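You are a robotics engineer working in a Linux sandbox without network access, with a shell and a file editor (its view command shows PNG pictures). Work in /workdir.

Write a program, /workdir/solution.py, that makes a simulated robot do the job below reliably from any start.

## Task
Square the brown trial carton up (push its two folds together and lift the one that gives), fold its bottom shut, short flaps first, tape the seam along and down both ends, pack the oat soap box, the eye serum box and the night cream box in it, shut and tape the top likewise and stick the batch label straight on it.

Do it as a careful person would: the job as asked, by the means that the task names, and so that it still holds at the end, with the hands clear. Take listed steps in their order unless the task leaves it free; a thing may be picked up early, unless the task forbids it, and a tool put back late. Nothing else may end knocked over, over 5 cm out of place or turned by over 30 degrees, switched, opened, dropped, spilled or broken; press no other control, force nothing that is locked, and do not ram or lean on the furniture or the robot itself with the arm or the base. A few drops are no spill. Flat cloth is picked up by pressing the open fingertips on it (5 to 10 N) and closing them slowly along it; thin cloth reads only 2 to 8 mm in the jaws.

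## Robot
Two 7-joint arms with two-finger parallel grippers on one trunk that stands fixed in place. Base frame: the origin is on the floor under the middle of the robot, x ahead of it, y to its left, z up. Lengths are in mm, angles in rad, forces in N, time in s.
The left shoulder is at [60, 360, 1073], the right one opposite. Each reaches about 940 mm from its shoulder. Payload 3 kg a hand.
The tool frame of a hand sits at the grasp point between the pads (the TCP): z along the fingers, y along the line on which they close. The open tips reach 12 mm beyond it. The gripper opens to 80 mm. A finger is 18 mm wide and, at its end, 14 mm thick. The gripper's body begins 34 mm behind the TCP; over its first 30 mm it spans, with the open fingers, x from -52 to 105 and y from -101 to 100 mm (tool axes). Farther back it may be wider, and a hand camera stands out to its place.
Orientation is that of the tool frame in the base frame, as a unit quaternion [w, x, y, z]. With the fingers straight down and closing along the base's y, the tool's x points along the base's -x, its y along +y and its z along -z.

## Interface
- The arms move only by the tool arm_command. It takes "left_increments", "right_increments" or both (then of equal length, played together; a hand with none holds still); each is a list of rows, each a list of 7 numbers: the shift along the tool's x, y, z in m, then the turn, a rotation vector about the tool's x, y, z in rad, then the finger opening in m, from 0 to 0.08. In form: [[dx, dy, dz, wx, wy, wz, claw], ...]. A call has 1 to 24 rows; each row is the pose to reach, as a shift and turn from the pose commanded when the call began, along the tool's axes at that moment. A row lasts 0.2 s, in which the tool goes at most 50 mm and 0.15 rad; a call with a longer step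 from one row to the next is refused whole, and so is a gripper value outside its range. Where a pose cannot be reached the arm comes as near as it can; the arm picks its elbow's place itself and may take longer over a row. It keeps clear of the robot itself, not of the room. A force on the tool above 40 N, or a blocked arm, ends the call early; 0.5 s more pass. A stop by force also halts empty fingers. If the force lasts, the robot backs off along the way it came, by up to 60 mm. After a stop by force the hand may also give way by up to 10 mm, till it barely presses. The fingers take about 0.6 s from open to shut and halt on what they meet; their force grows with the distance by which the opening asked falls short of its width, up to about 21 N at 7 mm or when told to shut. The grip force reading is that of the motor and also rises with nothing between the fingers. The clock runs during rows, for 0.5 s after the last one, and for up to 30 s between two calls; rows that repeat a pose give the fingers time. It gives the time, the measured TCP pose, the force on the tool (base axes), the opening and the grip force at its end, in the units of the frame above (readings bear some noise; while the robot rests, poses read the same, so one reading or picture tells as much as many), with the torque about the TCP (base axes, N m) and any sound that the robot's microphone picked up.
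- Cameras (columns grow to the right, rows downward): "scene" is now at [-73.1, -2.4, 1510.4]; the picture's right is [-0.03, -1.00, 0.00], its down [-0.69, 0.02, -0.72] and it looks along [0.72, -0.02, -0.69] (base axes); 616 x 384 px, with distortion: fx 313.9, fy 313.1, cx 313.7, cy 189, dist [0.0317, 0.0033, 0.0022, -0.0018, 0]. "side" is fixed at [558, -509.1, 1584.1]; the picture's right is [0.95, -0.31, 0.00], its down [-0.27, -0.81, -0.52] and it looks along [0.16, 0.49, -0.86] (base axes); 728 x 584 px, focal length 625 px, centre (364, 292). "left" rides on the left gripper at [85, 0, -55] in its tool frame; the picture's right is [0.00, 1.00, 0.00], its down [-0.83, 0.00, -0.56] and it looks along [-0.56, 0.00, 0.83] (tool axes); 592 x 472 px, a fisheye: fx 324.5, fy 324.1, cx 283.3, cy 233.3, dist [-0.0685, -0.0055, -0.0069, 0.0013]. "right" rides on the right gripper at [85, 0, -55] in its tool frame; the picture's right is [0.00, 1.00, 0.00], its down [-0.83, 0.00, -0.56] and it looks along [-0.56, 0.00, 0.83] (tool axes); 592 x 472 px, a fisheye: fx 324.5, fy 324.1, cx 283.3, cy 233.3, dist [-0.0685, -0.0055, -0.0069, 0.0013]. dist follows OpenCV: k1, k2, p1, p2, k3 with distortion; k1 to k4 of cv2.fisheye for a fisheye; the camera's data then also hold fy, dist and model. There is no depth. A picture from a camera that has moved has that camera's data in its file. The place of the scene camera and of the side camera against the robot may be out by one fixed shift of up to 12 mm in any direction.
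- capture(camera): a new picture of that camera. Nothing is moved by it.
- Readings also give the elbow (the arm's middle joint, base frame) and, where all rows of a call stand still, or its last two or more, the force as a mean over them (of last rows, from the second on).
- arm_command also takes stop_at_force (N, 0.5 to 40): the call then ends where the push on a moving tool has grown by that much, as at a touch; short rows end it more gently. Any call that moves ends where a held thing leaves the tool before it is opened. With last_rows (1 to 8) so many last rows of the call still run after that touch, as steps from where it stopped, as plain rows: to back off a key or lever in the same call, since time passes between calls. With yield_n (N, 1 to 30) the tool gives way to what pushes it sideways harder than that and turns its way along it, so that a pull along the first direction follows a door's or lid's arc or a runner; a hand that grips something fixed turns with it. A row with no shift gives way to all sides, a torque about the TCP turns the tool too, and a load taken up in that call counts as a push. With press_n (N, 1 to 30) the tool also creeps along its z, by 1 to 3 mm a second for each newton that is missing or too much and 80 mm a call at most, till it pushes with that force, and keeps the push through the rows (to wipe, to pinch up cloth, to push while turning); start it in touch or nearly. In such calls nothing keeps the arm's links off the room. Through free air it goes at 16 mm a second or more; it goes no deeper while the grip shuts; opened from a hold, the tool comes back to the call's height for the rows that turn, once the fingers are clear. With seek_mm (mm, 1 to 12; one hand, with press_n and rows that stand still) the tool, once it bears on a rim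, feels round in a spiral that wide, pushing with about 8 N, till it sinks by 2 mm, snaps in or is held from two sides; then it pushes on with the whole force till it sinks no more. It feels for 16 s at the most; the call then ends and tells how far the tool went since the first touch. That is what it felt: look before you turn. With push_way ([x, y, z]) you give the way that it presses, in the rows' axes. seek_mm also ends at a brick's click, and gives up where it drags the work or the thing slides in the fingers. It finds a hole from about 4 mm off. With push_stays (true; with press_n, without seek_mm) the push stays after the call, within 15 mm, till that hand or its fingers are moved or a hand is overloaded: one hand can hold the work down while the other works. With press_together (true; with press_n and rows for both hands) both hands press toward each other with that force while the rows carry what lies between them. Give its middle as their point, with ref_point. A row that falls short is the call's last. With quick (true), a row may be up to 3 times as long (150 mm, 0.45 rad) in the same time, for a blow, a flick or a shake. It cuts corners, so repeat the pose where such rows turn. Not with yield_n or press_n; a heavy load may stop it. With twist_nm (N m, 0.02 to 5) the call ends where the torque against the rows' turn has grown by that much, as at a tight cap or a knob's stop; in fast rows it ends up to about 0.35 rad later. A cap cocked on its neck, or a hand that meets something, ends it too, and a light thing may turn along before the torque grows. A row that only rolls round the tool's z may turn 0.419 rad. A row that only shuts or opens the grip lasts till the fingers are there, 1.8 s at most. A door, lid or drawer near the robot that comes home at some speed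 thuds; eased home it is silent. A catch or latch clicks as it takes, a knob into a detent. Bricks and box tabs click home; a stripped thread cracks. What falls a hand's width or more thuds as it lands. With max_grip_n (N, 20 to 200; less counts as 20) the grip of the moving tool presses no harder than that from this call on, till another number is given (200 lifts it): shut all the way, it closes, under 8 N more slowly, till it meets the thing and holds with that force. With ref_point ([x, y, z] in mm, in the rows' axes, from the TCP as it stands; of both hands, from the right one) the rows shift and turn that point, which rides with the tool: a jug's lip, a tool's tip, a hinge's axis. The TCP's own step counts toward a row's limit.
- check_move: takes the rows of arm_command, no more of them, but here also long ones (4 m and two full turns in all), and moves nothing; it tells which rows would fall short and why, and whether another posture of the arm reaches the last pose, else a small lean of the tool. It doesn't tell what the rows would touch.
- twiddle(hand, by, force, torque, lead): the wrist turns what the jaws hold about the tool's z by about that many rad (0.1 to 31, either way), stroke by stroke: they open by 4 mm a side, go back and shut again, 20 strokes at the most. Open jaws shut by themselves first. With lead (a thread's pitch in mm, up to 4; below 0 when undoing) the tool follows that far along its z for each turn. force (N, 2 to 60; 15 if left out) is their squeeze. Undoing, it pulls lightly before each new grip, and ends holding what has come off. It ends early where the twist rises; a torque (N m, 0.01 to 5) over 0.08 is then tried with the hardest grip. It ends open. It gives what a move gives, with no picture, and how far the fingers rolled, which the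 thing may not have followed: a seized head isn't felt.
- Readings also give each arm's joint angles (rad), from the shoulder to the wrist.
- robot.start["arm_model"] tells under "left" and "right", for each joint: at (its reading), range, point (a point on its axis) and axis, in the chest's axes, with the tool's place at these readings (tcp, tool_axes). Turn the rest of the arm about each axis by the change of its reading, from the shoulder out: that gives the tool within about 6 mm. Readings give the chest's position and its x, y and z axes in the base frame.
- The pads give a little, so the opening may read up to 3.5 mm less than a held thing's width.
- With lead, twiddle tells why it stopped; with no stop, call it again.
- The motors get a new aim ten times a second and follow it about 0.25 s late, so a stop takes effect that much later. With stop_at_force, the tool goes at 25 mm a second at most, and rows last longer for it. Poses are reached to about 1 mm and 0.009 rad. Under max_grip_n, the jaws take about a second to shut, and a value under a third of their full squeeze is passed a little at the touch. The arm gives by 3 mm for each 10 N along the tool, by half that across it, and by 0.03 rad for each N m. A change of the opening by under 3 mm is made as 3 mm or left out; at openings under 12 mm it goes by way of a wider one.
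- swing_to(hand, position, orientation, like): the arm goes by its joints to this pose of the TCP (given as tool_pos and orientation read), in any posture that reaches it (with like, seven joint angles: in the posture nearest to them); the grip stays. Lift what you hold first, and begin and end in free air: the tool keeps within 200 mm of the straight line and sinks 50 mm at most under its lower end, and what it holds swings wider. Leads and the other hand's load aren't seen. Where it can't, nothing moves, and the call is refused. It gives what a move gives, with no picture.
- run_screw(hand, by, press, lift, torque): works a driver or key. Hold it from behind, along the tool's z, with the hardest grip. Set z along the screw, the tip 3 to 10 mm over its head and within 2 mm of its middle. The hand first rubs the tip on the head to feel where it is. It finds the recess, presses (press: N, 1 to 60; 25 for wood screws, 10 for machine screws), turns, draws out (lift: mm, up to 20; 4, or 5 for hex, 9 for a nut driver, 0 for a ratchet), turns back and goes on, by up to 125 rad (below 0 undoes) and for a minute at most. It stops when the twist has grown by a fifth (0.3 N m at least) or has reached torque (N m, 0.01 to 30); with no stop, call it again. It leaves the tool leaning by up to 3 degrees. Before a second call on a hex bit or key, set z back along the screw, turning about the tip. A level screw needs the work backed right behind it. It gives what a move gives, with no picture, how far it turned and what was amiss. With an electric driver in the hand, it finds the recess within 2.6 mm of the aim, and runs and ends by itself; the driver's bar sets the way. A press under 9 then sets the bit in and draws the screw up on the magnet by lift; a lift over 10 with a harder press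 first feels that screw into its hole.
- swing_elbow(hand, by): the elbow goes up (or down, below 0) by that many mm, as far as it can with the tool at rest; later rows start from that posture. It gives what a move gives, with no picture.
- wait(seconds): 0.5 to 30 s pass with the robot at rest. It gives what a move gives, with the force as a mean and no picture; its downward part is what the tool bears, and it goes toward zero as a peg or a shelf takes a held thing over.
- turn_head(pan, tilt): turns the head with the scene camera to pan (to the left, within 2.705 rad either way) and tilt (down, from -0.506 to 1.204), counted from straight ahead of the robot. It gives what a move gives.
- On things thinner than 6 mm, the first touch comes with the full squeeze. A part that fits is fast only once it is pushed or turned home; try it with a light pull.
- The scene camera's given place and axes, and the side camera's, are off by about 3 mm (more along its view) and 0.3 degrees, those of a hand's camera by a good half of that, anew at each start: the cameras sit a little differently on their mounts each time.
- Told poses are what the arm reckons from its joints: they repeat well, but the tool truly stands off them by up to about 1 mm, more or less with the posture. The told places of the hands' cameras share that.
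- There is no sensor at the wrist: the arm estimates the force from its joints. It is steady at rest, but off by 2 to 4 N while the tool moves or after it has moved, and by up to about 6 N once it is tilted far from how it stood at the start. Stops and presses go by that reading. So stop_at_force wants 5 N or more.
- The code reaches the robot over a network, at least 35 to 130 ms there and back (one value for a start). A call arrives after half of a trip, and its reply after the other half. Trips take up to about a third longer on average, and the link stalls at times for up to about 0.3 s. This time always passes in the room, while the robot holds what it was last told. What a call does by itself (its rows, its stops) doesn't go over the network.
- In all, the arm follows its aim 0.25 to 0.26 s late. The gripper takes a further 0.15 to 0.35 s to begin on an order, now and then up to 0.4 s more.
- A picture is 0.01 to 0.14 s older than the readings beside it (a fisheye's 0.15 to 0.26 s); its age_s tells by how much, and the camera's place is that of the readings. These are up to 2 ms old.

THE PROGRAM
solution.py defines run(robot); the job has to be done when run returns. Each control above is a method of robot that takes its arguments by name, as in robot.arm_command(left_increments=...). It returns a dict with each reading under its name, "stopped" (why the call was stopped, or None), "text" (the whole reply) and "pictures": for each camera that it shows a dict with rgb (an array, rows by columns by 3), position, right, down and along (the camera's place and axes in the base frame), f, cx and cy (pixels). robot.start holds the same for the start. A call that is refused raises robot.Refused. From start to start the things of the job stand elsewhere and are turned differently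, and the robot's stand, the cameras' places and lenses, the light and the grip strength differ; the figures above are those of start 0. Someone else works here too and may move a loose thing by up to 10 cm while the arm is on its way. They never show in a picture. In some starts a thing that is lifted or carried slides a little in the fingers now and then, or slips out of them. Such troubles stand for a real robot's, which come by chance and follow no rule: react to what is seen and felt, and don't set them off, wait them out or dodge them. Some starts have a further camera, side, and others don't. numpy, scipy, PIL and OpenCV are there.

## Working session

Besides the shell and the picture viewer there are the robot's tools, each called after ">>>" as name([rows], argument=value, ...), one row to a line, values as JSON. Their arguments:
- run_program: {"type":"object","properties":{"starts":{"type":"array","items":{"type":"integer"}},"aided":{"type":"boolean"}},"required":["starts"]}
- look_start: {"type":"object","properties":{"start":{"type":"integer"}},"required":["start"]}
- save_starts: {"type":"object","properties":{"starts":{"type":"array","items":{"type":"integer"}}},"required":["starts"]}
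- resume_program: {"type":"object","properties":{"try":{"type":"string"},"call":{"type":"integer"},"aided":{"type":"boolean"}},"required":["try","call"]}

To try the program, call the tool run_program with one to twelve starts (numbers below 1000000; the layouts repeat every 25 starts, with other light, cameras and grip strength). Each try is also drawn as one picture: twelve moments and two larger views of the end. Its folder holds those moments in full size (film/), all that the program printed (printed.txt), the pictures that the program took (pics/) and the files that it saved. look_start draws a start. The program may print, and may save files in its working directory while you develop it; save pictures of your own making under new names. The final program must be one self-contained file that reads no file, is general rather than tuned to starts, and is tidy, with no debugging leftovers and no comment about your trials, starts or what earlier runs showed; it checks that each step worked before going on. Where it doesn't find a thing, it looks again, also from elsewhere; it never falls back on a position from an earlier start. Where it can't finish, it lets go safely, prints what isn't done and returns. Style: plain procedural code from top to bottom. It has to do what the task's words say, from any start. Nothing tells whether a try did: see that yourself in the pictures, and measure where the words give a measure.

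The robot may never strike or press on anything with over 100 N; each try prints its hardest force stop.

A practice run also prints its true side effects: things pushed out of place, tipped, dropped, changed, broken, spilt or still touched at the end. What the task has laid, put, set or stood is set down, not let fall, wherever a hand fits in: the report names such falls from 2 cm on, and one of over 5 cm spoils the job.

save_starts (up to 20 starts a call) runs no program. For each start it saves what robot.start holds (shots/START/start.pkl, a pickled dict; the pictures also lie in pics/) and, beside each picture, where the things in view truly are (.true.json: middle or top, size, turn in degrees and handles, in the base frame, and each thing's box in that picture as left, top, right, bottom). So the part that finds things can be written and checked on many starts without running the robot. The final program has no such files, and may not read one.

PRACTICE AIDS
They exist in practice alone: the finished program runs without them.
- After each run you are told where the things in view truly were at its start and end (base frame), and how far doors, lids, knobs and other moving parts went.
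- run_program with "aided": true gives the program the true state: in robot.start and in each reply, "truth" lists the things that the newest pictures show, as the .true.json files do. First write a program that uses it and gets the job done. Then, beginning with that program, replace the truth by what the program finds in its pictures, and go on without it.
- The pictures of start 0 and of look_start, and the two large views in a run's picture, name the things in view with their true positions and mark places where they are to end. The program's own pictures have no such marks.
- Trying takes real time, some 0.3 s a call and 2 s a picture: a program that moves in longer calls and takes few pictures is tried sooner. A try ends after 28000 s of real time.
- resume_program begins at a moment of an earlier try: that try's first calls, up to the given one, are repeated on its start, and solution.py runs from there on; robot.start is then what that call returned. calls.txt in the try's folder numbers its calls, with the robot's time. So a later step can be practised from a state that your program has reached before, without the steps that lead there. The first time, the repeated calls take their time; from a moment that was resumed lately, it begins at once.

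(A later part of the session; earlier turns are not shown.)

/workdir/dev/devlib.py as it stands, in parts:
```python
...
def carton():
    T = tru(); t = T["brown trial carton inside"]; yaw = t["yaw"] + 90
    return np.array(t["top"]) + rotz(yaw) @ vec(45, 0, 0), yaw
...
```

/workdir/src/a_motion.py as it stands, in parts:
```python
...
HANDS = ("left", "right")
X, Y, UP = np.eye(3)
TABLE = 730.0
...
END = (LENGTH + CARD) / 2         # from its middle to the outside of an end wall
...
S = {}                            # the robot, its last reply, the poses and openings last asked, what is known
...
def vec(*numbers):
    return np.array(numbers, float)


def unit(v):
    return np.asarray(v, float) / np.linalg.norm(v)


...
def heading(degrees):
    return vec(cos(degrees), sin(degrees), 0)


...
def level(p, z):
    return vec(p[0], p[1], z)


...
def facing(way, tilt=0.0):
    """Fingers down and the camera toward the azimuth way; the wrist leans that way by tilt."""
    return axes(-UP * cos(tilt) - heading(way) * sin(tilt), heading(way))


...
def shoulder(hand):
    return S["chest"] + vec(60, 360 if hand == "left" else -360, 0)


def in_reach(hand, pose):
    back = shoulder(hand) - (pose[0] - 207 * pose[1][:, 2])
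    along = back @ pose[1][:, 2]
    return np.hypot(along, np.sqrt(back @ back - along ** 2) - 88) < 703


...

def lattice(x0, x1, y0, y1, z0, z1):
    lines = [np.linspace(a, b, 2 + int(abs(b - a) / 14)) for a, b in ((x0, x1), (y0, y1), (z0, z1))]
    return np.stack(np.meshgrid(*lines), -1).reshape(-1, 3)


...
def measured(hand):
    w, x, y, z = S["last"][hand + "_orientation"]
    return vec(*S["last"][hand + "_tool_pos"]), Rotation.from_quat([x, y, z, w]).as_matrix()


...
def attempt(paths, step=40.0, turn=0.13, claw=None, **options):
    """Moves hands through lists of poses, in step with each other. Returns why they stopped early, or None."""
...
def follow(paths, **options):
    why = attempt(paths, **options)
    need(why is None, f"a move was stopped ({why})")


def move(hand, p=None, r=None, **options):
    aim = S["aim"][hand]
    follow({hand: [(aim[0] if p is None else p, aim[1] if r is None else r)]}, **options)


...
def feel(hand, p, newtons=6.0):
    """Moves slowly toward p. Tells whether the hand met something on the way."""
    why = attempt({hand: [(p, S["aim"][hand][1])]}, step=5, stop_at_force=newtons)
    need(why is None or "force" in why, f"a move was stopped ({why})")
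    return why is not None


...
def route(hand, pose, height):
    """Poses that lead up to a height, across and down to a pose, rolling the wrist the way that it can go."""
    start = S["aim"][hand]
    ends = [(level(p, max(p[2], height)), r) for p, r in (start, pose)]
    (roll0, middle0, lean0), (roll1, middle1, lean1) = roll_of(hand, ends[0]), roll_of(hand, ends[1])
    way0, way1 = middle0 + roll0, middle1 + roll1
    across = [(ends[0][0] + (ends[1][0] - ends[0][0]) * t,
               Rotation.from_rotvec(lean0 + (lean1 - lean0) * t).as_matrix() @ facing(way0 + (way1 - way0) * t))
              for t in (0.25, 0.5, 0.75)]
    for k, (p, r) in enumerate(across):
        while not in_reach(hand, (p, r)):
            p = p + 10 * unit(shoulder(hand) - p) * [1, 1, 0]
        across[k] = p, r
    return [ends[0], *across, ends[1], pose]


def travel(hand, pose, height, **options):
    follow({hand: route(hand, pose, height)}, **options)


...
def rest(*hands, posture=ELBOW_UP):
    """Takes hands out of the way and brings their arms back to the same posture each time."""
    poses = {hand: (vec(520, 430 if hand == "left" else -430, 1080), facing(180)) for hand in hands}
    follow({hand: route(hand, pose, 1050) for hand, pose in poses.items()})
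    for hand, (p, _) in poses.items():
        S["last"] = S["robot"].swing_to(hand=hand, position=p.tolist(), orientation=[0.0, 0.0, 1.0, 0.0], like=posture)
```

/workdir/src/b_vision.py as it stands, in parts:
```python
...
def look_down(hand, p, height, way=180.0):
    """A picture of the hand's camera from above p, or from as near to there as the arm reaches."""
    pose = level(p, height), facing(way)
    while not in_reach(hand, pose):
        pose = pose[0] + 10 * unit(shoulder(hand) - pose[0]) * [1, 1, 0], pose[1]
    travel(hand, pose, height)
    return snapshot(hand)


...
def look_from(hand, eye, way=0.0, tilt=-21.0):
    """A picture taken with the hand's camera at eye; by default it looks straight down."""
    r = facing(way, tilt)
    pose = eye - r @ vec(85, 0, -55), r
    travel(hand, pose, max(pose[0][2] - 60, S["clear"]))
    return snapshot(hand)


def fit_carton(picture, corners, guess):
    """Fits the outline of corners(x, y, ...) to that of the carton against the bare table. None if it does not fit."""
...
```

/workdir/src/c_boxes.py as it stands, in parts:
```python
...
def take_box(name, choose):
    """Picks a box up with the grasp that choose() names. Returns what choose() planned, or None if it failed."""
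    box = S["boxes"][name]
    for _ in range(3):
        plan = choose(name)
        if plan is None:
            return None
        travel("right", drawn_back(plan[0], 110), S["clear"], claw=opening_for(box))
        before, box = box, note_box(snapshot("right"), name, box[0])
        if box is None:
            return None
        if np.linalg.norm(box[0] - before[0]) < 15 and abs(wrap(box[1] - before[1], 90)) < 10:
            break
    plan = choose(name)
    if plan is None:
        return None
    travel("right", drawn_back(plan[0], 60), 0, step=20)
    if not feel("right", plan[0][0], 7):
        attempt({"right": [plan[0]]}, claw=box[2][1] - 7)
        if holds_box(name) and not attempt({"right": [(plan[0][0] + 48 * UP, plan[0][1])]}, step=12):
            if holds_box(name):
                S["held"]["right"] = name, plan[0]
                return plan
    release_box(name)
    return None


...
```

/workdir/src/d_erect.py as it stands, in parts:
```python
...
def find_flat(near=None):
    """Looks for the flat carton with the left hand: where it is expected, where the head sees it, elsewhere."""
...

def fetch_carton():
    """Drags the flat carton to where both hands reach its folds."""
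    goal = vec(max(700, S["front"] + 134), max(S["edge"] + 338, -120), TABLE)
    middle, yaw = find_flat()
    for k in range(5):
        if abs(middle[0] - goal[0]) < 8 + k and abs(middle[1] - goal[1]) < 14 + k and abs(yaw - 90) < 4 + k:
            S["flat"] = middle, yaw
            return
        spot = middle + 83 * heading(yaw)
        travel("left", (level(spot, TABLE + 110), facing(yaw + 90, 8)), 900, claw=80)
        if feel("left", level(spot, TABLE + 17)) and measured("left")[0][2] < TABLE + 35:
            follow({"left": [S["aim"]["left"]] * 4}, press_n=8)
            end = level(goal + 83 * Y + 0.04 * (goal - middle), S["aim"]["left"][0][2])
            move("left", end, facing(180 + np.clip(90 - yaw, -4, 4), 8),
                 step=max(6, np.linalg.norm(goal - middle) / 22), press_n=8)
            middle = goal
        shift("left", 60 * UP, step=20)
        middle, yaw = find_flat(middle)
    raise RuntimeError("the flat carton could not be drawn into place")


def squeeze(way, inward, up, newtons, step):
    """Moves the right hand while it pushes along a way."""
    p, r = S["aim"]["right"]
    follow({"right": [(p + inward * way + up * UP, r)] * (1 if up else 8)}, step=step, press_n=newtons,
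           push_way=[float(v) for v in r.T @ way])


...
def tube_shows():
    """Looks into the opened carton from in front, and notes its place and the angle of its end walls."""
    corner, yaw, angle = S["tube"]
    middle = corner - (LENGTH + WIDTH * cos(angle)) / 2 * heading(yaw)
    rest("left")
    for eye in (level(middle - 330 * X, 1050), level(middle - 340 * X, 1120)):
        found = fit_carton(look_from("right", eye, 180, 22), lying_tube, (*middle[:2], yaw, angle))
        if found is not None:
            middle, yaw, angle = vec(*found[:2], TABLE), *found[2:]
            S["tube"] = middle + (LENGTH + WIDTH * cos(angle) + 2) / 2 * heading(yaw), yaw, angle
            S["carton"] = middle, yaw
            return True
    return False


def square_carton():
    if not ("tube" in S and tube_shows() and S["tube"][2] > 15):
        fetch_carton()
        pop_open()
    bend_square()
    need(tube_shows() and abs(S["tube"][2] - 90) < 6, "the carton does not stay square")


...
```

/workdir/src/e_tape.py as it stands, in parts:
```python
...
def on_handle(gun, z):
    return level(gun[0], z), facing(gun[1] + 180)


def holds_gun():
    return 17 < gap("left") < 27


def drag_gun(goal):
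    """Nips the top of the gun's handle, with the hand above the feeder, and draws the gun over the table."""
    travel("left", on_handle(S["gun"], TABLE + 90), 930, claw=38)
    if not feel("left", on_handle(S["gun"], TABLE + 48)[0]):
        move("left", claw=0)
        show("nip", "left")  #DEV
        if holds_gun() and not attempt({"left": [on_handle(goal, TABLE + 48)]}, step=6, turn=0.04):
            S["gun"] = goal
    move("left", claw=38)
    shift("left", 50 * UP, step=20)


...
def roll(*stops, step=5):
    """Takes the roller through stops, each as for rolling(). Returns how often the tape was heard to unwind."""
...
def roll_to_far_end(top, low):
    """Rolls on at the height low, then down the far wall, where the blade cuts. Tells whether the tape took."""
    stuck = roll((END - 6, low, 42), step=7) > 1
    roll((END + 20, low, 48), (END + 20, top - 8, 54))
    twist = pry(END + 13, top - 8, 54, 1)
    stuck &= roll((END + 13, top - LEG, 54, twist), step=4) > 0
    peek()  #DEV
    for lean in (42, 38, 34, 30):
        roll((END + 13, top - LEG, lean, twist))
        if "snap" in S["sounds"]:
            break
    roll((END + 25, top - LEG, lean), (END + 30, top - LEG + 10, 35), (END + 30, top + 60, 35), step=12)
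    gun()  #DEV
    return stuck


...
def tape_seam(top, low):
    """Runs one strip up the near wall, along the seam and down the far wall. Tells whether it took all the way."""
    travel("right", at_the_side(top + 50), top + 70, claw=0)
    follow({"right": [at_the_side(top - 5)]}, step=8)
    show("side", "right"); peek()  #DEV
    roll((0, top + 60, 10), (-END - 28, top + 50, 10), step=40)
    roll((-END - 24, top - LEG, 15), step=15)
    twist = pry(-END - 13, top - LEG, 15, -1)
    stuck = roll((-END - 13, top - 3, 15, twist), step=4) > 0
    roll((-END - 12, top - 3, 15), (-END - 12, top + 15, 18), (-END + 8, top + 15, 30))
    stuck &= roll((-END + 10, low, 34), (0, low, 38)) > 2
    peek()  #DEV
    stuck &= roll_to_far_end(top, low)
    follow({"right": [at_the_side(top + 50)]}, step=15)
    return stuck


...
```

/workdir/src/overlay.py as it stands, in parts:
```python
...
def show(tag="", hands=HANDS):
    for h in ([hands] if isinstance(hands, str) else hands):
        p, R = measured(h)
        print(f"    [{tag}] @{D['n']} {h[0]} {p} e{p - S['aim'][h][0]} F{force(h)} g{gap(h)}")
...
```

View /tmp/a.png

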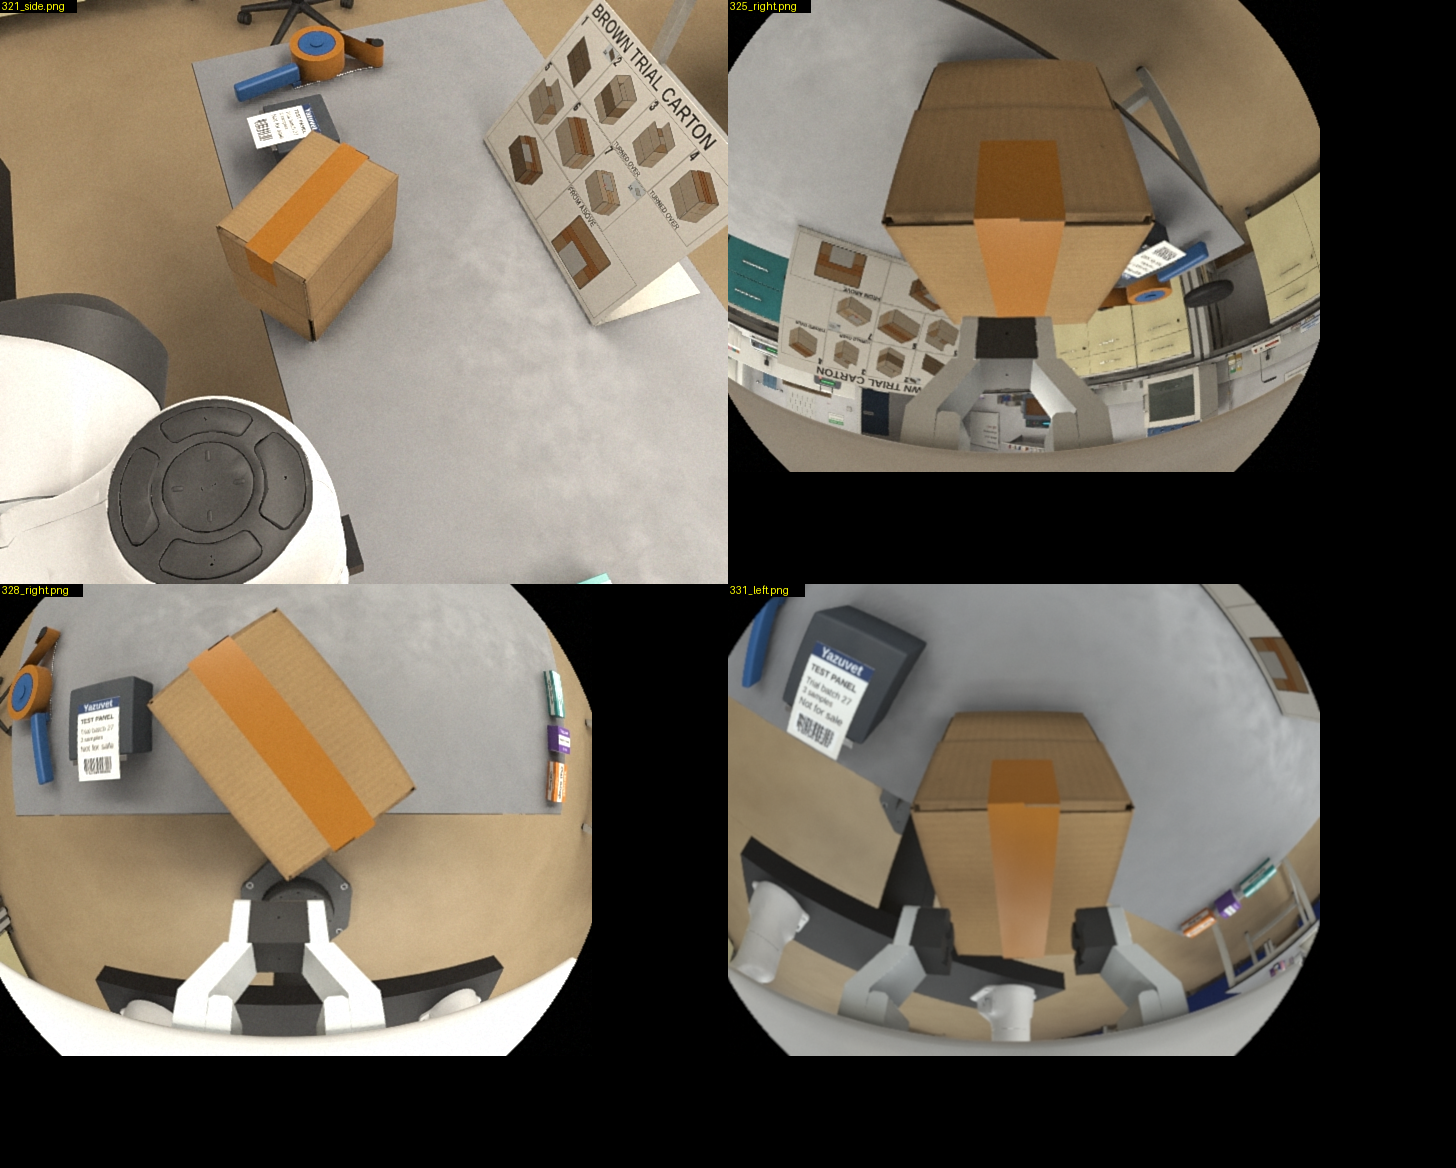

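```bash
cd /workdir/src; python3 - <<'E'
s=open('e_tape.py').read()
s=s.replace("stuck = roll((END - 6, low, 42), step=7) > 1","stuck = roll((END - 6, low - 3, 41), step=7) > 1")
s=s.replace("(-END + 8, top + 15, 30))","(-END + 6, top + 17, 41))")
s=s.replace("roll((-END + 10, low, 34), (0, low, 38)) > 2","roll((-END + 10, low + 2, 41), (0, low, 41)) > 2")
open('e_tape.py','w').write(s)
s=open('c_boxes.py').read()
open('c_boxes.py','w').write(s.replace('''                S["held"]["right"] = name, plan[0]''','''                print("    grip", S["last"]["right_gripper_force"])  #DEV
                S["held"]["right"] = name, plan[0]'''))
s=open('d_erect.py').read()
i=s.index('def fetch_carton'); j=s.index('def squeeze')
s=s[:i]+'''def on_flat(hand, middle, yaw, z):
    """The pose that has a hand's fingertips on its half of the flat carton."""
    out, way = (80, yaw) if hand == "left" else (130, yaw + 180)
    return level(middle + out * heading(way), z), facing(way)


def drag_flat(hands, middle, yaw, goal, goal_yaw):
    """Presses fingertips on the flat carton and draws it over the table. Tells whether they met it."""
    follow({hand: route(hand, on_flat(hand, middle, yaw, TABLE + 100), 900) for hand in hands}, claw=50)
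    follow({hand: [on_flat(hand, middle, yaw, TABLE + 45)] for hand in hands}, step=15)
    met = all(feel(hand, on_flat(hand, middle, yaw, TABLE + 15)[0]) for hand in hands)
    show("flat")  #DEV
    if met:
        low = {hand: S["aim"][hand][0][2] - 4 for hand in hands}
        follow({hand: [on_flat(hand, middle + (goal - middle) * t, yaw + (goal_yaw - yaw) * t, low[hand])
                       for t in np.linspace(0, 1, 6)] for hand in hands}, step=12, turn=0.05)
        show("dragged")  #DEV
    follow({hand: [(level(S["aim"][hand][0], TABLE + 100), S["aim"][hand][1])] for hand in hands}, step=20)
    if "right" in hands:
        rest("right")
    return met


def fetch_carton():
    """Drags the flat carton to where both hands reach its folds."""
    goal = vec(max(700, S["front"] + 134), max(S["edge"] + 338, -120), TABLE)
    middle, yaw = find_flat()
    for k in range(5):
        if abs(middle[0] - goal[0]) < 8 + k and abs(middle[1] - goal[1]) < 14 + k and abs(yaw - 90) < 4 + k:
            S["flat"] = middle, yaw
            return
        if in_reach("right", on_flat("right", middle + 15 * X, yaw, TABLE + 10)):
            hands, end = HANDS, (goal, 90.0)
        else:
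            hands, end = ["left"], (vec(goal[0], min(middle[1] - 50, 140), TABLE), yaw)
        middle, yaw = find_flat(end[0] if drag_flat(hands, middle, yaw, *end) else middle)
    raise RuntimeError("the flat carton could not be drawn into place")


'''+s[j:]
s=s.replace('''    """Looks into the opened carton from in front, and notes its place and the angle of its end walls."""''','''    """Looks down on the opened carton and its right wall, and notes its place and the angle of its end walls."""''')
s=s.replace('''    for eye in (level(middle - 330 * X, 1050), level(middle - 340 * X, 1120)):
        found = fit_carton(look_from("right", eye, 180, 22), lying_tube,''','''    for eye in (level(middle - 200 * heading(yaw), 1300), level(middle - 240 * heading(yaw), 1340)):
        found = fit_carton(look_from("right", eye), lying_tube,''')
s=s.replace("abs(S[\"tube\"][2] - 90) < 6","abs(S[\"tube\"][2] - 90) < 10")
open('d_erect.py','w').write(s)
E
./mk.py dev ""
```

```text
(no output)
```

>>> run_program(starts=[7,14], aided=true)

```text
start 7: the program ran to its end; ended at 450 s after 217 calls; force stops 1, the hardest at 58 N; side effects: tc gun is still touched; picture: runs/066_start7/film.png
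truly, at the start (base frame, mm): brown trial carton middle [714.0, 208.0, 732.0], turned -89.0 degrees; oat soap box middle [626.0, -235.0, 745.0], turned -31.0 degrees; brown trial carton inside top [669.0, 207.0, 808.0], turned -89.0 degrees; eye serum box middle [840.0, -171.0, 747.0], turned -99.0 degrees; night cream box middle [629.0, -118.0, 750.0], turned -146.0 degrees; batch label middle [713.0, 453.0, 805.0], turned -94.0 degrees; brown trial carton left bottom flap middle [628.0, 241.0, 738.0], turned to 0.0 degrees (shut 90.0, open 0.0); brown trial carton front bottom flap middle [625.0, 206.0, 732.0], turned to 0.0 degrees (shut 90.0, open 0.0); brown trial carton left wall middle [713.0, 243.0, 738.0], turned to 2.0 degrees (shut 90.0, open 0.0); label feeder middle [739.0, 451.0, 767.0], turned -94.0 degrees; brown trial carton back bottom flap middle [628.0, 56.0, 741.0], turned to 0.0 degrees (shut 90.0, open 0.0); brown trial carton left top flap middle [798.0, 245.0, 738.0], turned to 0.0 degrees (shut 90.0, open 0.0); brown trial carton front top flap middle [803.0, 210.0, 732.0], turned to 0.0 degrees (shut 90.0, open 0.0); brown trial carton back wall middle [717.0, 59.0, 741.0], turned to 178.0 degrees (shut 90.0, open 0.0)
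truly, at the end (base frame, mm): brown trial carton middle [610.0, 120.0, 856.0], turned -144.0 degrees; oat soap box middle [607.0, -360.0, 745.0], turned 0.0 degrees; eye serum box middle [793.0, -360.0, 747.0], turned -180.0 degrees; night cream box middle [695.0, -360.0, 750.0], turned -180.0 degrees; batch label middle [713.0, 453.0, 805.0], turned -94.0 degrees; blue tape gun middle [755.0, 662.0, 759.0], turned 11.0 degrees; label feeder middle [739.0, 451.0, 767.0], turned -94.0 degrees
truly, parts that move: brown trial carton left bottom flap turns from 90 (shut) to 0 (open) degrees: 0 at the start, 0 to 149.5 on the way, 88.4 at the end; brown trial carton front bottom flap turns from 90 (shut) to 0 (open) degrees: 0 at the start, -76.6 to 81.2 on the way, 44.8 at the end; brown trial carton left wall turns from 90 (shut) to 0 (open) degrees: 2 at the start, 2 to 135 on the way, 88 at the end; brown trial carton back bottom flap turns from 90 (shut) to 0 (open) degrees: 0 at the start, -75.5 to 78.2 on the way, 43.2 at the end; brown trial carton left top flap turns from 90 (shut) to 0 (open) degrees: 0 at the start, 0 to 0 on the way, 0 at the end; brown trial carton front top flap turns from 90 (shut) to 0 (open) degrees: 0 at the start, 0 to 1.8 on the way, 1.6 at the end; brown trial carton back wall turns from 90 (shut) to 0 (open) degrees: 178 at the start, 45 to 178 on the way, 92 at the end; brown trial carton back top flap turns from 90 (shut) to 0 (open) degrees: 0 at the start, -0.3 to 0.9 on the way, -0.2 at the end

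END @217 t=450.2 real=539

start 14: the program ran to its end; ended at 287 s after 148 calls; force stops 0; side effects: none; picture: runs/066_start14/film.png
truly, at the start (base frame, mm): brown trial carton middle [699.0, 92.0, 732.0], turned -84.0 degrees; oat soap box middle [766.0, -399.0, 745.0], turned -45.0 degrees; brown trial carton inside top [655.0, 87.0, 808.0], turned -84.0 degrees; eye serum box middle [888.0, -244.0, 747.0], turned 36.0 degrees; night cream box middle [671.0, -263.0, 750.0], turned -152.0 degrees; batch label middle [713.0, 311.0, 805.0], turned -93.0 degrees; label feeder middle [739.0, 310.0, 767.0], turned -93.0 degrees; brown trial carton left bottom flap middle [611.0, 118.0, 738.0], turned to 0.0 degrees (shut 90.0, open 0.0); brown trial carton right bottom flap middle [634.0, -101.0, 734.0], turned to -0.0 degrees (shut 90.0, open 0.0); brown trial carton left wall middle [696.0, 127.0, 738.0], turned to 2.0 degrees (shut 90.0, open 0.0); brown trial carton front bottom flap middle [611.0, 82.0, 732.0], turned to 0.0 degrees (shut 90.0, open 0.0); brown trial carton back bottom flap middle [627.0, -67.0, 741.0], turned to 0.0 degrees (shut 90.0, open 0.0); brown trial carton right wall middle [719.0, -92.0, 734.0], turned to 2.0 degrees (shut 90.0, open 0.0); brown trial carton back wall middle [715.0, -57.0, 741.0], turned to 178.0 degrees (shut 90.0, open 0.0); brown trial carton left top flap middle [780.0, 136.0, 738.0], turned to 0.0 degrees (shut 90.0, open 0.0); brown trial carton front top flap middle [788.0, 101.0, 732.0], turned to 0.0 degrees (shut 90.0, open 0.0)
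truly, at the end (base frame, mm): brown trial carton middle [644.0, 116.0, 856.0], turned -144.0 degrees; oat soap box middle [659.0, -510.0, 745.0], turned 1.0 degrees; brown trial carton inside top [689.0, 54.0, 901.0], turned -144.0 degrees; eye serum box middle [848.0, -509.0, 747.0], turned 0.0 degrees; night cream box middle [747.0, -509.0, 750.0], turned -180.0 degrees; batch label middle [713.0, 311.0, 805.0], turned -93.0 degrees; brown trial carton front bottom flap middle [644.0, 116.0, 945.0], turned to 0.2 degrees (shut 90.0, open 0.0); brown trial carton left bottom flap middle [776.0, 117.0, 941.0], turned to 0.0 degrees (shut 90.0, open 0.0); brown trial carton right bottom flap middle [595.0, -14.0, 941.0], turned to 0.0 degrees (shut 90.0, open 0.0); brown trial carton back bottom flap middle [727.0, -13.0, 945.0], turned to 0.0 degrees (shut 90.0, open 0.0); brown trial carton left wall middle [776.0, 117.0, 856.0], turned to 86.6 degrees (shut 90.0, open 0.0); brown trial carton right wall middle [595.0, -14.0, 856.0], turned to 86.6 degrees (shut 90.0, open 0.0); brown trial carton back wall middle [727.0, -13.0, 856.0], turned to 93.4 degrees (shut 90.0, open 0.0); brown trial carton front top flap middle [644.0, 116.0, 768.0], turned to -0.0 degrees (shut 90.0, open 0.0); brown trial carton left top flap middle [776.0, 117.0, 772.0], turned to 0.0 degrees (shut 90.0, open 0.0); brown trial carton right top flap middle [595.0, -14.0, 772.0], turned to -0.0 degrees (shut 90.0, open 0.0)
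truly, parts that move: brown trial carton left bottom flap turns from 90 (shut) to 0 (open) degrees: 0 at the start, 0 to 0 on the way, 0 at the end; brown trial carton right bottom flap turns from 90 (shut) to 0 (open) degrees: -0 at the start, -0 to -0 on the way, 0 at the end; brown trial carton left wall turns from 90 (shut) to 0 (open) degrees: 2 at the start, 2 to 135 on the way, 86.6 at the end; brown trial carton front bottom flap turns from 90 (shut) to 0 (open) degrees: 0 at the start, 0 to 0.3 on the way, 0.2 at the end; brown trial carton back bottom flap turns from 90 (shut) to 0 (open) degrees: 0 at the start, 0 to 0 on the way, 0 at the end; brown trial carton right wall turns from 90 (shut) to 0 (open) degrees: 2 at the start, 2 to 135 on the way, 86.6 at the end; brown trial carton back wall turns from 90 (shut) to 0 (open) degrees: 178 at the start, 45 to 178 on the way, 93.4 at the end; brown trial carton left top flap turns from 90 (shut) to 0 (open) degrees: 0 at the start, 0 to 0 on the way, 0 at the end

END @148 t=287.1 real=377
```

```bash
cd /workdir; ./lg 066_start7 | cut -c1-170 | grep -v "box \|\[lift\|\[1[0-9][0-9]\]" | tail -75; echo; ./lg 066_start14 | cut -c1-170 | grep "grip\|fit\|flat\|drag\|STEP\|!!\|\*\*"; ./lg 066_start14 | tail -22 | cut -c1-170
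```

```text
    [pressed] @82 r [ 701.2 -266.9  744.9] e[0. 0. 0.] F[ -0.3 -27.   -0.9] g44.0
    T  @83 bb=0 bw=178 lb=0 lw=2 rb=0 rw=2 | mid [701.5 -73.  736. ] az 89.7 | inside [658.0, 2.0, 809.0] y-90 tNone
    T  @85 bb=0 bw=168 lb=0 lw=12 rb=0 rw=12 | mid [701.  -70.5 750. ] az 89.5 | inside [657.0, 3.0, 808.0] y-91 tNone
    T  @87 bw=156 fb=0 lb=0 lw=24 rb=0 rw=24 | mid [702.  -66.  764.5] az 89.5 | inside [658.0, 3.0, 809.0] y-90 tNone
    T  @89 bw=148 fb=0 lb=0 lw=32 rb=0 rw=32 | mid [701.5 -69.  774. ] az 89.7 | inside [657.0, -6.0, 809.0] y-90 tNone
    T  @91 bw=138 fb=0 lb=0 lw=42 rb=0 rw=42 | mid [701.  -64.  783.5] az 89.5 | inside [657.0, -8.0, 809.0] y-91 tNone
    [held] @93 l [702.2 110.8 746.3] e[-0.   0.5 -0.4] F[0.  3.3 0.1] g44.0
    [held] @93 r [ 699.4 -195.1  865.4] e[-1.2  2.7 -0.7] F[-0.6 -3.  -0.2] g44.0
    T  @94 bb=0 bw=111 fb=0 lb=0 lw=69 rb=-0 rw=69 | mid [700.  -42.5 807. ] az 89.5 | inside [656.0, -15.0, 813.0] y-91 tNone
    [let] @95 l [702.4 111.  746.9] e[0.2 0.7 0.2] F[0.1 4.7 1.4] g44.0
    [let] @95 r [ 699.4 -272.   779.7] e[-0.8  2.5 -1.2] F[ 1.2 -3.6  1.8] g44.0
    T  @96 bb=0 bw=157 fb=0 lb=0 lw=23 rb=-0 rw=23 | mid [699.5 -82.  763.5] az 89.7 | inside [655.0, -14.0, 811.0] y-90 tNone
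    tube (array([702.2, 101.3, 730. ]), np.float64(89.70572694607169), 25.0)
    T  @99 bb=0 bw=157 fb=0 lb=0 lw=23 rb=-0 rw=23 | mid [699.  -83.5 762.5] az 89.5 | inside [655.0, -14.0, 808.0] y-91 tNone
> bend_square @99 t=170
    [flap] @104 l [579.7 -10.4 747.3] e[ 0.  -2.3  8.6] F[-0.7  0.5 19.6] g0.0
    T  @105 bb=0 bw=157 fb=-0 lb=0 lw=23 rb=-0 rw=23 | mid [699.5 -83.5 762.5] az 89.2 | inside [656.0, -14.0, 808.0] y-91 tNone
    T  @108 bb=0 bw=52 fb=-0 lb=0 lw=128 rb=-0 rw=128 | mid [701.   32.5 793. ] az 89.5 | inside [656.0, -14.0, 808.0] y-91 tNone
    T  @113 bb=0 bw=45 fb=-0 lb=0 lw=135 rb=-0 rw=135 | mid [701.   39.5 786.5] az 89.5 | inside [656.0, -13.0, 808.0] y-91 tNone
    T let @116 bb=0 bw=88 fb=-0 lb=0 lw=92 rb=-0 rw=92 | mid [701. -10. 809.] az 89.5 | inside [656.0, -13.0, 808.0] y-90 tNone
    T free @119 bb=0 bw=88 fb=-0 lb=0 lw=92 rb=-0 rw=92 | mid [701. -10. 809.] az 89.5 | inside [656.0, -13.0, 809.0] y-90 tNone
    fit [701.5  -7.8  89.6  90.8] 0.991
    T  @124 bb=0 bw=88 lb=0 rb=-0 rw=92 | inside [656.0, -13.0, 809.0] y-90 tNone
STEP 3 turn it bottom up @124 t=229
> tumble @124 t=229
    [clasp 113.2] @128 l [680.6 120.1 852.1] e[-0.1  3.8  1.1] F[1.9 7.2 0.2] g50.0
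    [clasp 113.2] @128 r [ 679.  -135.1  851.6] e[ 0.1 -3.6  0.6] F[-3.5 -7.7 -0.3] g50.0
    [turned] @130 l [747.5 120.2 897.4] e[0.5 4.2 0.5] F[3.6 7.9 1.2] g50.0
    [turned] @130 r [ 747.3 -134.8  897. ] e[ 0.3 -3.3  0.1] F[-1.4 -7.3 -1.6] g50.0
    T  @131 bb=0 bw=90 fb=0 lb=0 lw=90 rb=0 rw=90 | mid [705.   -7.5 875.5] az 90.0 | inside [704.0, -7.0, 920.0] y-90 tNone
    [down] @132 l [747.2 120.1 878.5] e[0.2 4.1 1.6] F[0.8 5.4 1.1] g50.0
    [down] @132 r [ 747.8 -135.1  877.5] e[ 0.8 -3.6  0.6] F[-1.1 -7.   0.1] g50.0
    fit [704.5  -4.2  90.2] 0.985
    T  @140 bb=0 bw=90 fb=0 lb=0 lw=90 rb=0 rw=90 | mid [704.5  -7.5 856. ] az 90.3 | inside [704.0, -7.0, 901.0] y-90 tNone
STEP 4 bring the carton within reach @140 t=273
    fit [704.9  -5.8  90.1] 0.992
    T  @143 bb=0 bw=90 fb=0 lb=0 lw=90 rb=0 rw=90 | mid [704.5  -7.5 856. ] az 90.3 | inside [704.0, -7.0, 901.0] y-90 tNone
> slide_by_flap @143 t=276
    [flap] @146 r [628.4  -5.7 975. ] e[ 0.   0.2 -0.5] F[ 0.6 -0.2 -1.6] g3.3
    fit [653.4  54.5  35.9] 0.986
    T  @153 bb=0 bw=91 fb=-0 lb=0 lw=89 rb=0 rw=89 | mid [652.5  53.5 856. ] az 35.9 | inside [653.0, 55.0, 901.0] y-144 tNone
STEP 5 spread its long flaps @153 t=299
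    T spread @163 bb=-41 bw=91 fb=-41 lb=0 lw=89 rb=0 rw=89 | mid [652.5  53.  856. ] az 36.1 | inside [654.0, 54.0, 901.0] y-144 tNone
    fit [653.3  54.6  36.2] 0.987
    T  @170 bb=-41 bw=91 fb=-41 lb=0 lw=89 rb=0 rw=89 | mid [652.5  53.  856. ] az 36.1 | inside [654.0, 54.0, 901.0] y-144 tNone
STEP 6 fold the bottom's short flaps @170 t=350
    [deep] @179 l [723.2 103.5 887.6] e[-2.4 -4.   3.5] F[-6.4 -4.2  8.9] g0.0
    [deep] @179 r [582.4   2.3 887.4] e[1.3 0.7 3.3] F[2.4 1.9 2.7] g0.0
    T  @180 bb=-54 bw=91 fb=-53 lb=150 lw=89 rb=154 rw=89 | mid [654.  54. 856.] az 36.0 | inside [655.0, 55.0, 901.0] y-144 tNone
    T shorts @182 bb=-41 bw=91 fb=-41 lb=88 lw=89 rb=91 rw=89 | mid [654.5  54.  856. ] az 36.1 | inside [655.0, 55.0, 901.0] y-144 tNone
STEP 7 fold the bottom's long flaps @182 t=385
    [long] @187 l [626.   91.2 926.9] e[ 1.4 -2.6  6.1] F[ 4.  -2.6 11.8] g0.0
    [long] @187 r [680.7  17.9 927.5] e[-1.4  2.5  6.7] F[-2.8  4.   9.7] g0.0
    T  @188 bb=78 bw=92 fb=81 ft=2 lb=89 lw=88 rb=90 rw=88 | mid [653.5  56.  856. ] az 36.1 | inside [655.0, 57.0, 901.0] y-144 tNone
    T longs @190 bb=43 bw=92 fb=45 ft=2 lb=88 lw=88 rb=90 rw=88 | mid [653.5  56.  856. ] az 36.1 | inside [655.0, 58.0, 901.0] y-144 tNone
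STEP 8 tape the bottom @193 t=415
> take_gun @193 t=415
    white [698.  450.8 176.2] 0.95 ([713.0, 453.0, 805.0], -94.0, 0)
    white [706.3 454.2 175.5] 0.96 ([713.0, 453.0, 805.0], -94.0, 0)
    gun [706.7 588.4  10.7] 0.82 None
    gun [717.2 595.   10.5] 0.93 ([764.0, 619.0, 759.0], 10.0, 0)
    [nip] @208 l [717.3 595.  778. ] e[0.1 0.  0. ] F[-0.2 -0.5  1.1] g21.8
    gun [708.9 635.8  10.9] 0.93 ([756.0, 660.0, 759.0], 10.0, 0)
    [deep] @216 l [708.9 635.7 742.5] e[-0.  -0.1  1.4] F[ 0.8 -0.5  4. ] g40.7
   !! 217 stopped in row 1 (left hand): the force on the tool passed its limit at 58 N (the readings are from after the stop); the commanded pose is now the mea
    TROUBLE tape_shut a move was stopped (stopped in row 1 (left hand): the force on the tool passed its limit at 58 N (the readings are from after the stop); the command
DEV EXC 217     ~~~~~~^^^^^^^^^^^^^^^^^^^^^^^^^^^^^^^^^^^^^^^^^^^^^^^^^^^^^^^^^^^^^^^^^^^^^^^^^^^^^^^
  File "solution.py", line 216, in follow
    need(why is None, f"a move was stopped ({why})")
    ~~~~^^^^^^^^^^^^^^^^^^^^^^^^^^^^^^^^^^^^^^^^^^^^
  File "solution.py", line 161, in need
    raise RuntimeError(trouble)
RuntimeError: a move was stopped (stopped in row 1 (left hand): the force on the tool passed its limit at 58 N (the readings are from after the stop); the commanded pose 

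END @217 t=450.2 real=539

STEP 0 find the table @0 t=0
STEP 1 set the boxes aside @5 t=6
    grip 24.0
    grip 21.7
    grip 27.5
STEP 2 square the carton @55 t=87
    flat (array([705.7,  16.9, 730. ]), np.float64(97.05505766568082))
    [flat] @65 l [695.6  95.7 755.5] e[0. 0. 0.] F[-1.6  0.1  0.8] g49.9
    [flat] @65 r [ 721.9 -112.4  754.1] e[ 0.4 -0.3  0.1] F[-1.4  0.4 -0.6] g49.9
    [dragged] @66 l [727.2 -39.1 755.1] e[1.2 0.9 3.6] F[-1.1  1.9  6.3] g49.9
    [dragged] @66 r [ 727.1 -248.3  754.1] e[1.1 1.7 4.1] F[-0.5  5.6  6.3] g49.9
    flat (array([ 727.2, -119.2,  730. ]), np.float64(89.68714057949745))
    fit [732.9 -41.   90.2  90.8] 0.99
STEP 3 turn it bottom up @122 t=225
    fit [707.6 -37.6  90.3] 0.988
STEP 4 bring the carton within reach @138 t=267
    fit [706.5 -39.1  90. ] 0.984
   !! 148 ['right hand out of reach, approached as far as the arm can: row 4 (row 4: the arm is stretched; short by 21.0 mm and 0.0 rad)']
    [turned] @128 r [ 747.7 -167.6  896.8] e[ 0.7 -3.3 -0.1] F[-1.9 -5.   0.5] g49.9
    T  @129 bb=0 bw=90 fb=0 lb=0 lw=90 rb=0 rw=90 | mid [706.  -40.5 877. ] az 90.0 | inside [706.0, -41.0, 922.0] y-90 tNone
    [down] @130 l [747.6  85.7 876.8] e[ 0.6  3.5 -0.1] F[ 0.1  4.8 -2.4] g49.9
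    [down] @130 r [ 747.4 -168.   876.4] e[ 0.4 -3.7 -0.5] F[-0.7 -7.   0.3] g49.9
    fit [707.6 -37.6  90.3] 0.988
    T  @138 bb=0 bw=90 fb=0 lb=0 lw=90 rb=0 rw=90 | mid [706.  -40.5 856. ] az 90.0 | inside [706.0, -41.0, 901.0] y-90 tNone
STEP 4 bring the carton within reach @138 t=267
    fit [706.5 -39.1  90. ] 0.984
    T  @141 bb=0 bw=90 fb=0 lb=0 lw=90 rb=0 rw=90 | mid [706.  -40.5 856. ] az 90.0 | inside [706.0, -41.0, 901.0] y-90 tNone
> slide_by_flap @141 t=270
    [flap] @144 r [629.8 -39.1 975.7] e[-0.2 -0.   0.2] F[-1.4 -0.5  0.1] g3.4
   !! 148 ['right hand out of reach, approached as far as the arm can: row 4 (row 4: the arm is stretched; short by 21.0 mm and 0.0 rad)']
    TROUBLE bring_to_work a move was stopped (out of reach)
DEV EXC 148     ~~~~~~^^^^^^^^^^^^^^^^^^^^^^^^^^^^^^^^^^^^^^^^^^^^^^
  File "solution.py", line 216, in follow
    need(why is None, f"a move was stopped ({why})")
    ~~~~^^^^^^^^^^^^^^^^^^^^^^^^^^^^^^^^^^^^^^^^^^^^
  File "solution.py", line 161, in need
    raise RuntimeError(trouble)
RuntimeError: a move was stopped (out of reach)

END @148 t=287.1 real=377
```

```bash
cd /workdir; tail -6 runs/066_start7/joints.txt | cut -c1-100; tail -4 runs/066_start7/calls.txt | cut -c1-400; cat runs/066_start7/printed.txt | tail -5 | cut -c1-400; for r in 053 054 058_start0; do ./lg $r | grep "deep\] .* l \[.*g[34]\|gun up\|  gun \["; done; ./lg 066_start7 | grep grip; ls runs/066_start7/pics/*left.png | tail -2
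```

```text
211 arm_command [710.1 634.  827.3] [-19  45  -5  88   5  47 -15] [ 325  457 1238] | [ 520.5 -430.2 
212 arm_command [710.1 634.4 980. ] [-19  33  -5  85   3  62 -24] [ 285  445 1294] | [ 520.4 -430.2 
213 wait [710.2 634.3 980. ] [-19  33  -5  85   3  62 -24] [ 285  445 1294] | [ 520.4 -430.3 1080. ]
215 arm_command [709.2 635.5 820.5] [-19  46  -5  88   5  46 -15] [ 327  458 1234] | [ 520.1 -430.5 
216 arm_command [708.9 635.7 742.5] [-19  55  -5  85   6  41 -15] [ 347  466 1188] | [ 520.3 -430.4 
217 arm_command [708.1 635.6 742.5] [-19  55  -5  85   6  41 -15] [ 346  466 1188] | [ 520.2 -430.3 
214 443.1 s capture
215 445.3 s arm_command
216 449.1 s arm_command
217 450.2 s arm_command

END @217 t=450.2 real=539

    gun [716.9 429.2  10.7] 0.87 ([764.0, 469.0, 759.0], 10.0, 0)
    gun [718.  443.7  10.8] 0.93 ([764.0, 469.0, 759.0], 10.0, 0)
    gun [708.8 492.9  11.5] 0.94 ([754.0, 519.0, 759.0], 11.0, 0)
    [deep] @218 l [709.6 493.3 742.5] e[0.8 0.4 0. ] F[ 0.  -0.5  3.1] g40.9
    [gun up] @220 l [709.2 492.8 769.2] e[ 0.4 -0.1 -0.8] F[-0.1 -0.4 -3.6] g22.0
    grip 30.7
    grip 37.6
    grip 22.8
runs/066_start7/pics/242_left.png
runs/066_start7/pics/251_left.png
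```

View /workdir/runs/066_start7/film.png

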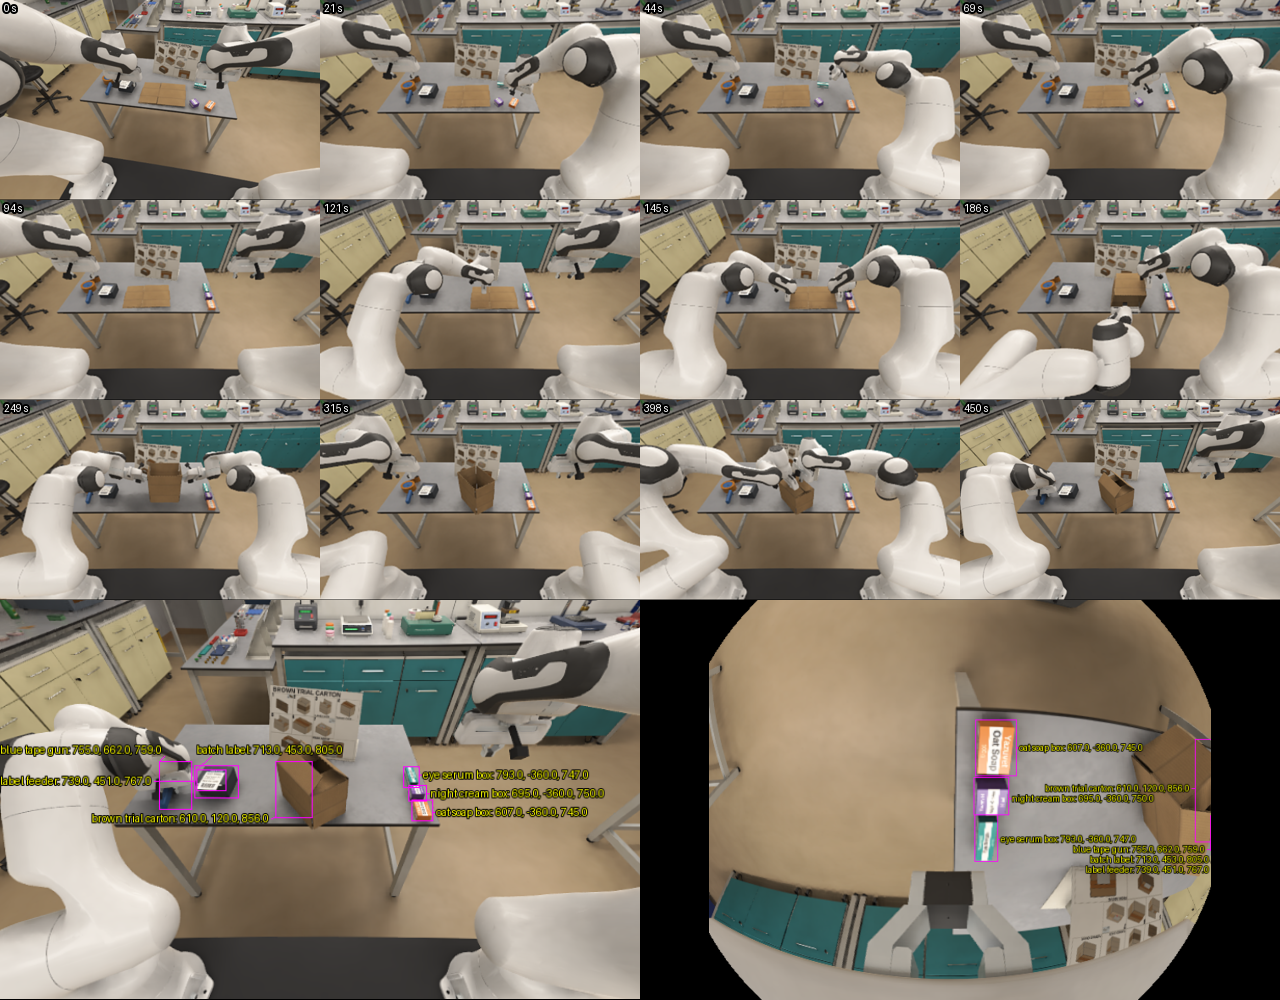

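```bash
cd /workdir/src; python3 - <<'E'
s=open('a_motion.py').read()
i=s.index('    across = [(ends[0][0]'); j=s.index('def travel(')
s=s[:i]+'''    across = [(ends[0][0] + (ends[1][0] - ends[0][0]) * t,
               Rotation.from_rotvec(lean0 + (lean1 - lean0) * t).as_matrix() @ facing(way0 + (way1 - way0) * t))
              for t in (0.25, 0.5, 0.75)]
    return [*[drawn_in(hand, stop) for stop in (ends[0], *across, ends[1])], pose]


'''+s[j:]
s=s.replace('''def lattice(''','''def drawn_in(hand, pose):
    """The pose itself, or the first one toward the shoulder, at the same height, that the arm reaches."""
    while not in_reach(hand, pose):
        pose = pose[0] + 5 * unit((shoulder(hand) - pose[0]) * [1, 1, 0]), pose[1]
    return pose


def lattice(''')
open('a_motion.py','w').write(s)
s=open('b_vision.py').read()
s=s.replace('''    pose = level(p, height), facing(way)
    while not in_reach(hand, pose):
        pose = pose[0] + 10 * unit(shoulder(hand) - pose[0]) * [1, 1, 0], pose[1]
    travel(hand, pose, height)''','''    travel(hand, drawn_in(hand, (level(p, height), facing(way))), height)''')
s=s.replace('''    pose = eye - r @ vec(85, 0, -55), r
''','''    pose = drawn_in(hand, (eye - r @ vec(85, 0, -55), r))
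''')
open('b_vision.py','w').write(s)
s=open('e_tape.py').read()
s=s.replace('''            move("left", claw=0)
            if holds_gun() and not attempt({"left": [on_handle(gun, TABLE + 40)]}''','''            move("left", measured("left")[0] + 1.5 * UP, claw=28)
            show("28", "left")  #DEV
            for claw in (23, 19, 15, 0):
                attempt({"left": [S["aim"]["left"]]}, claw=claw)
                show(str(claw), "left"); print(S["last"]["left_gripper_force"])  #DEV
            if holds_gun() and not attempt({"left": [on_handle(gun, TABLE + 40)]}''')
open('e_tape.py','w').write(s)
E
./mk.py dev "go_on(8)" 066_start7 s8
```

```text
resume 066_start7 call 193
```

>>> resume_program(try="066_start7", call=193, aided=true)

```text
start 7: the program ran to its end; ended at 628 s after 126 calls; force stops 0; side effects: tc gun is still touched; picture: runs/067_start7/film.png
truly, at the start (base frame, mm): brown trial carton middle [714.0, 208.0, 732.0], turned -89.0 degrees; oat soap box middle [626.0, -235.0, 745.0], turned -31.0 degrees; brown trial carton inside top [669.0, 207.0, 808.0], turned -89.0 degrees; eye serum box middle [840.0, -171.0, 747.0], turned -99.0 degrees; night cream box middle [629.0, -118.0, 750.0], turned -146.0 degrees; batch label middle [713.0, 453.0, 805.0], turned -94.0 degrees; brown trial carton left bottom flap middle [628.0, 241.0, 738.0], turned to 0.0 degrees (shut 90.0, open 0.0); brown trial carton front bottom flap middle [625.0, 206.0, 732.0], turned to 0.0 degrees (shut 90.0, open 0.0); brown trial carton left wall middle [713.0, 243.0, 738.0], turned to 2.0 degrees (shut 90.0, open 0.0); label feeder middle [739.0, 451.0, 767.0], turned -94.0 degrees; brown trial carton back bottom flap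 middle [628.0, 56.0, 741.0], turned to 0.0 degrees (shut 90.0, open 0.0); brown trial carton left top flap middle [798.0, 245.0, 738.0], turned to 0.0 degrees (shut 90.0, open 0.0); brown trial carton front top flap middle [803.0, 210.0, 732.0], turned to 0.0 degrees (shut 90.0, open 0.0); brown trial carton back wall middle [717.0, 59.0, 741.0], turned to 178.0 degrees (shut 90.0, open 0.0)
truly, at the end (base frame, mm): brown trial carton middle [610.0, 119.0, 856.0], turned -144.0 degrees; oat soap box middle [607.0, -360.0, 745.0], turned 0.0 degrees; brown trial carton inside top [656.0, 57.0, 901.0], turned -144.0 degrees; eye serum box middle [793.0, -360.0, 747.0], turned -180.0 degrees; night cream box middle [695.0, -360.0, 750.0], turned -180.0 degrees; batch label middle [713.0, 453.0, 805.0], turned -94.0 degrees; brown trial carton back bottom flap middle [674.0, 22.0, 907.0], turned to 90.4 degrees (shut 90.0, open 0.0); blue tape gun middle [794.0, 144.0, 1089.0], turned -133.0 degrees; brown trial carton back wall middle [697.0, -9.0, 856.0], turned to 92.0 degrees (shut 90.0, open 0.0); brown trial carton right bottom flap middle [595.0, 11.0, 902.0], turned to 91.3 degrees (shut 90.0, open 0.0); brown trial carton front bottom flap middle [633.0, 88.0, 907.0], turned to 90.1 degrees (shut 90.0, open 0.0); brown trial carton right wall middle [563.0, -11.0, 856.0], turned to 88.0 degrees (shut 90.0, open 0.0); brown trial carton left wall middle [744.0, 121.0, 856.0], turned to 88.0 degrees (shut 90.0, open 0.0); brown trial carton back top flap middle [696.0, -8.0, 768.0], turned to 0.7 degrees (shut 90.0, open 0.0); brown trial carton right top flap middle [563.0, -11.0, 772.0], turned to -0.0 degrees (shut 90.0, open 0.0); brown trial carton left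 top flap middle [744.0, 121.0, 772.0], turned to 0.0 degrees (shut 90.0, open 0.0)
truly, parts that move: brown trial carton left bottom flap turns from 90 (shut) to 0 (open) degrees: 0 at the start, 0 to 149.5 on the way, 90.5 at the end; brown trial carton front bottom flap turns from 90 (shut) to 0 (open) degrees: 0 at the start, -76.6 to 90.3 on the way, 90.1 at the end; brown trial carton left wall turns from 90 (shut) to 0 (open) degrees: 2 at the start, 2 to 135 on the way, 88 at the end; brown trial carton back bottom flap turns from 90 (shut) to 0 (open) degrees: 0 at the start, -75.5 to 90.4 on the way, 90.4 at the end; brown trial carton left top flap turns from 90 (shut) to 0 (open) degrees: 0 at the start, 0 to 0 on the way, 0 at the end; brown trial carton front top flap turns from 90 (shut) to 0 (open) degrees: 0 at the start, 0 to 1.8 on the way, 0.9 at the end; brown trial carton back wall turns from 90 (shut) to 0 (open) degrees: 178 at the start, 45 to 178 on the way, 92 at the end; brown trial carton back top flap turns from 90 (shut) to 0 (open) degrees: 0 at the start, -0.3 to 1.1 on the way, 0.7 at the end

END @319 t=628.3 real=341
```

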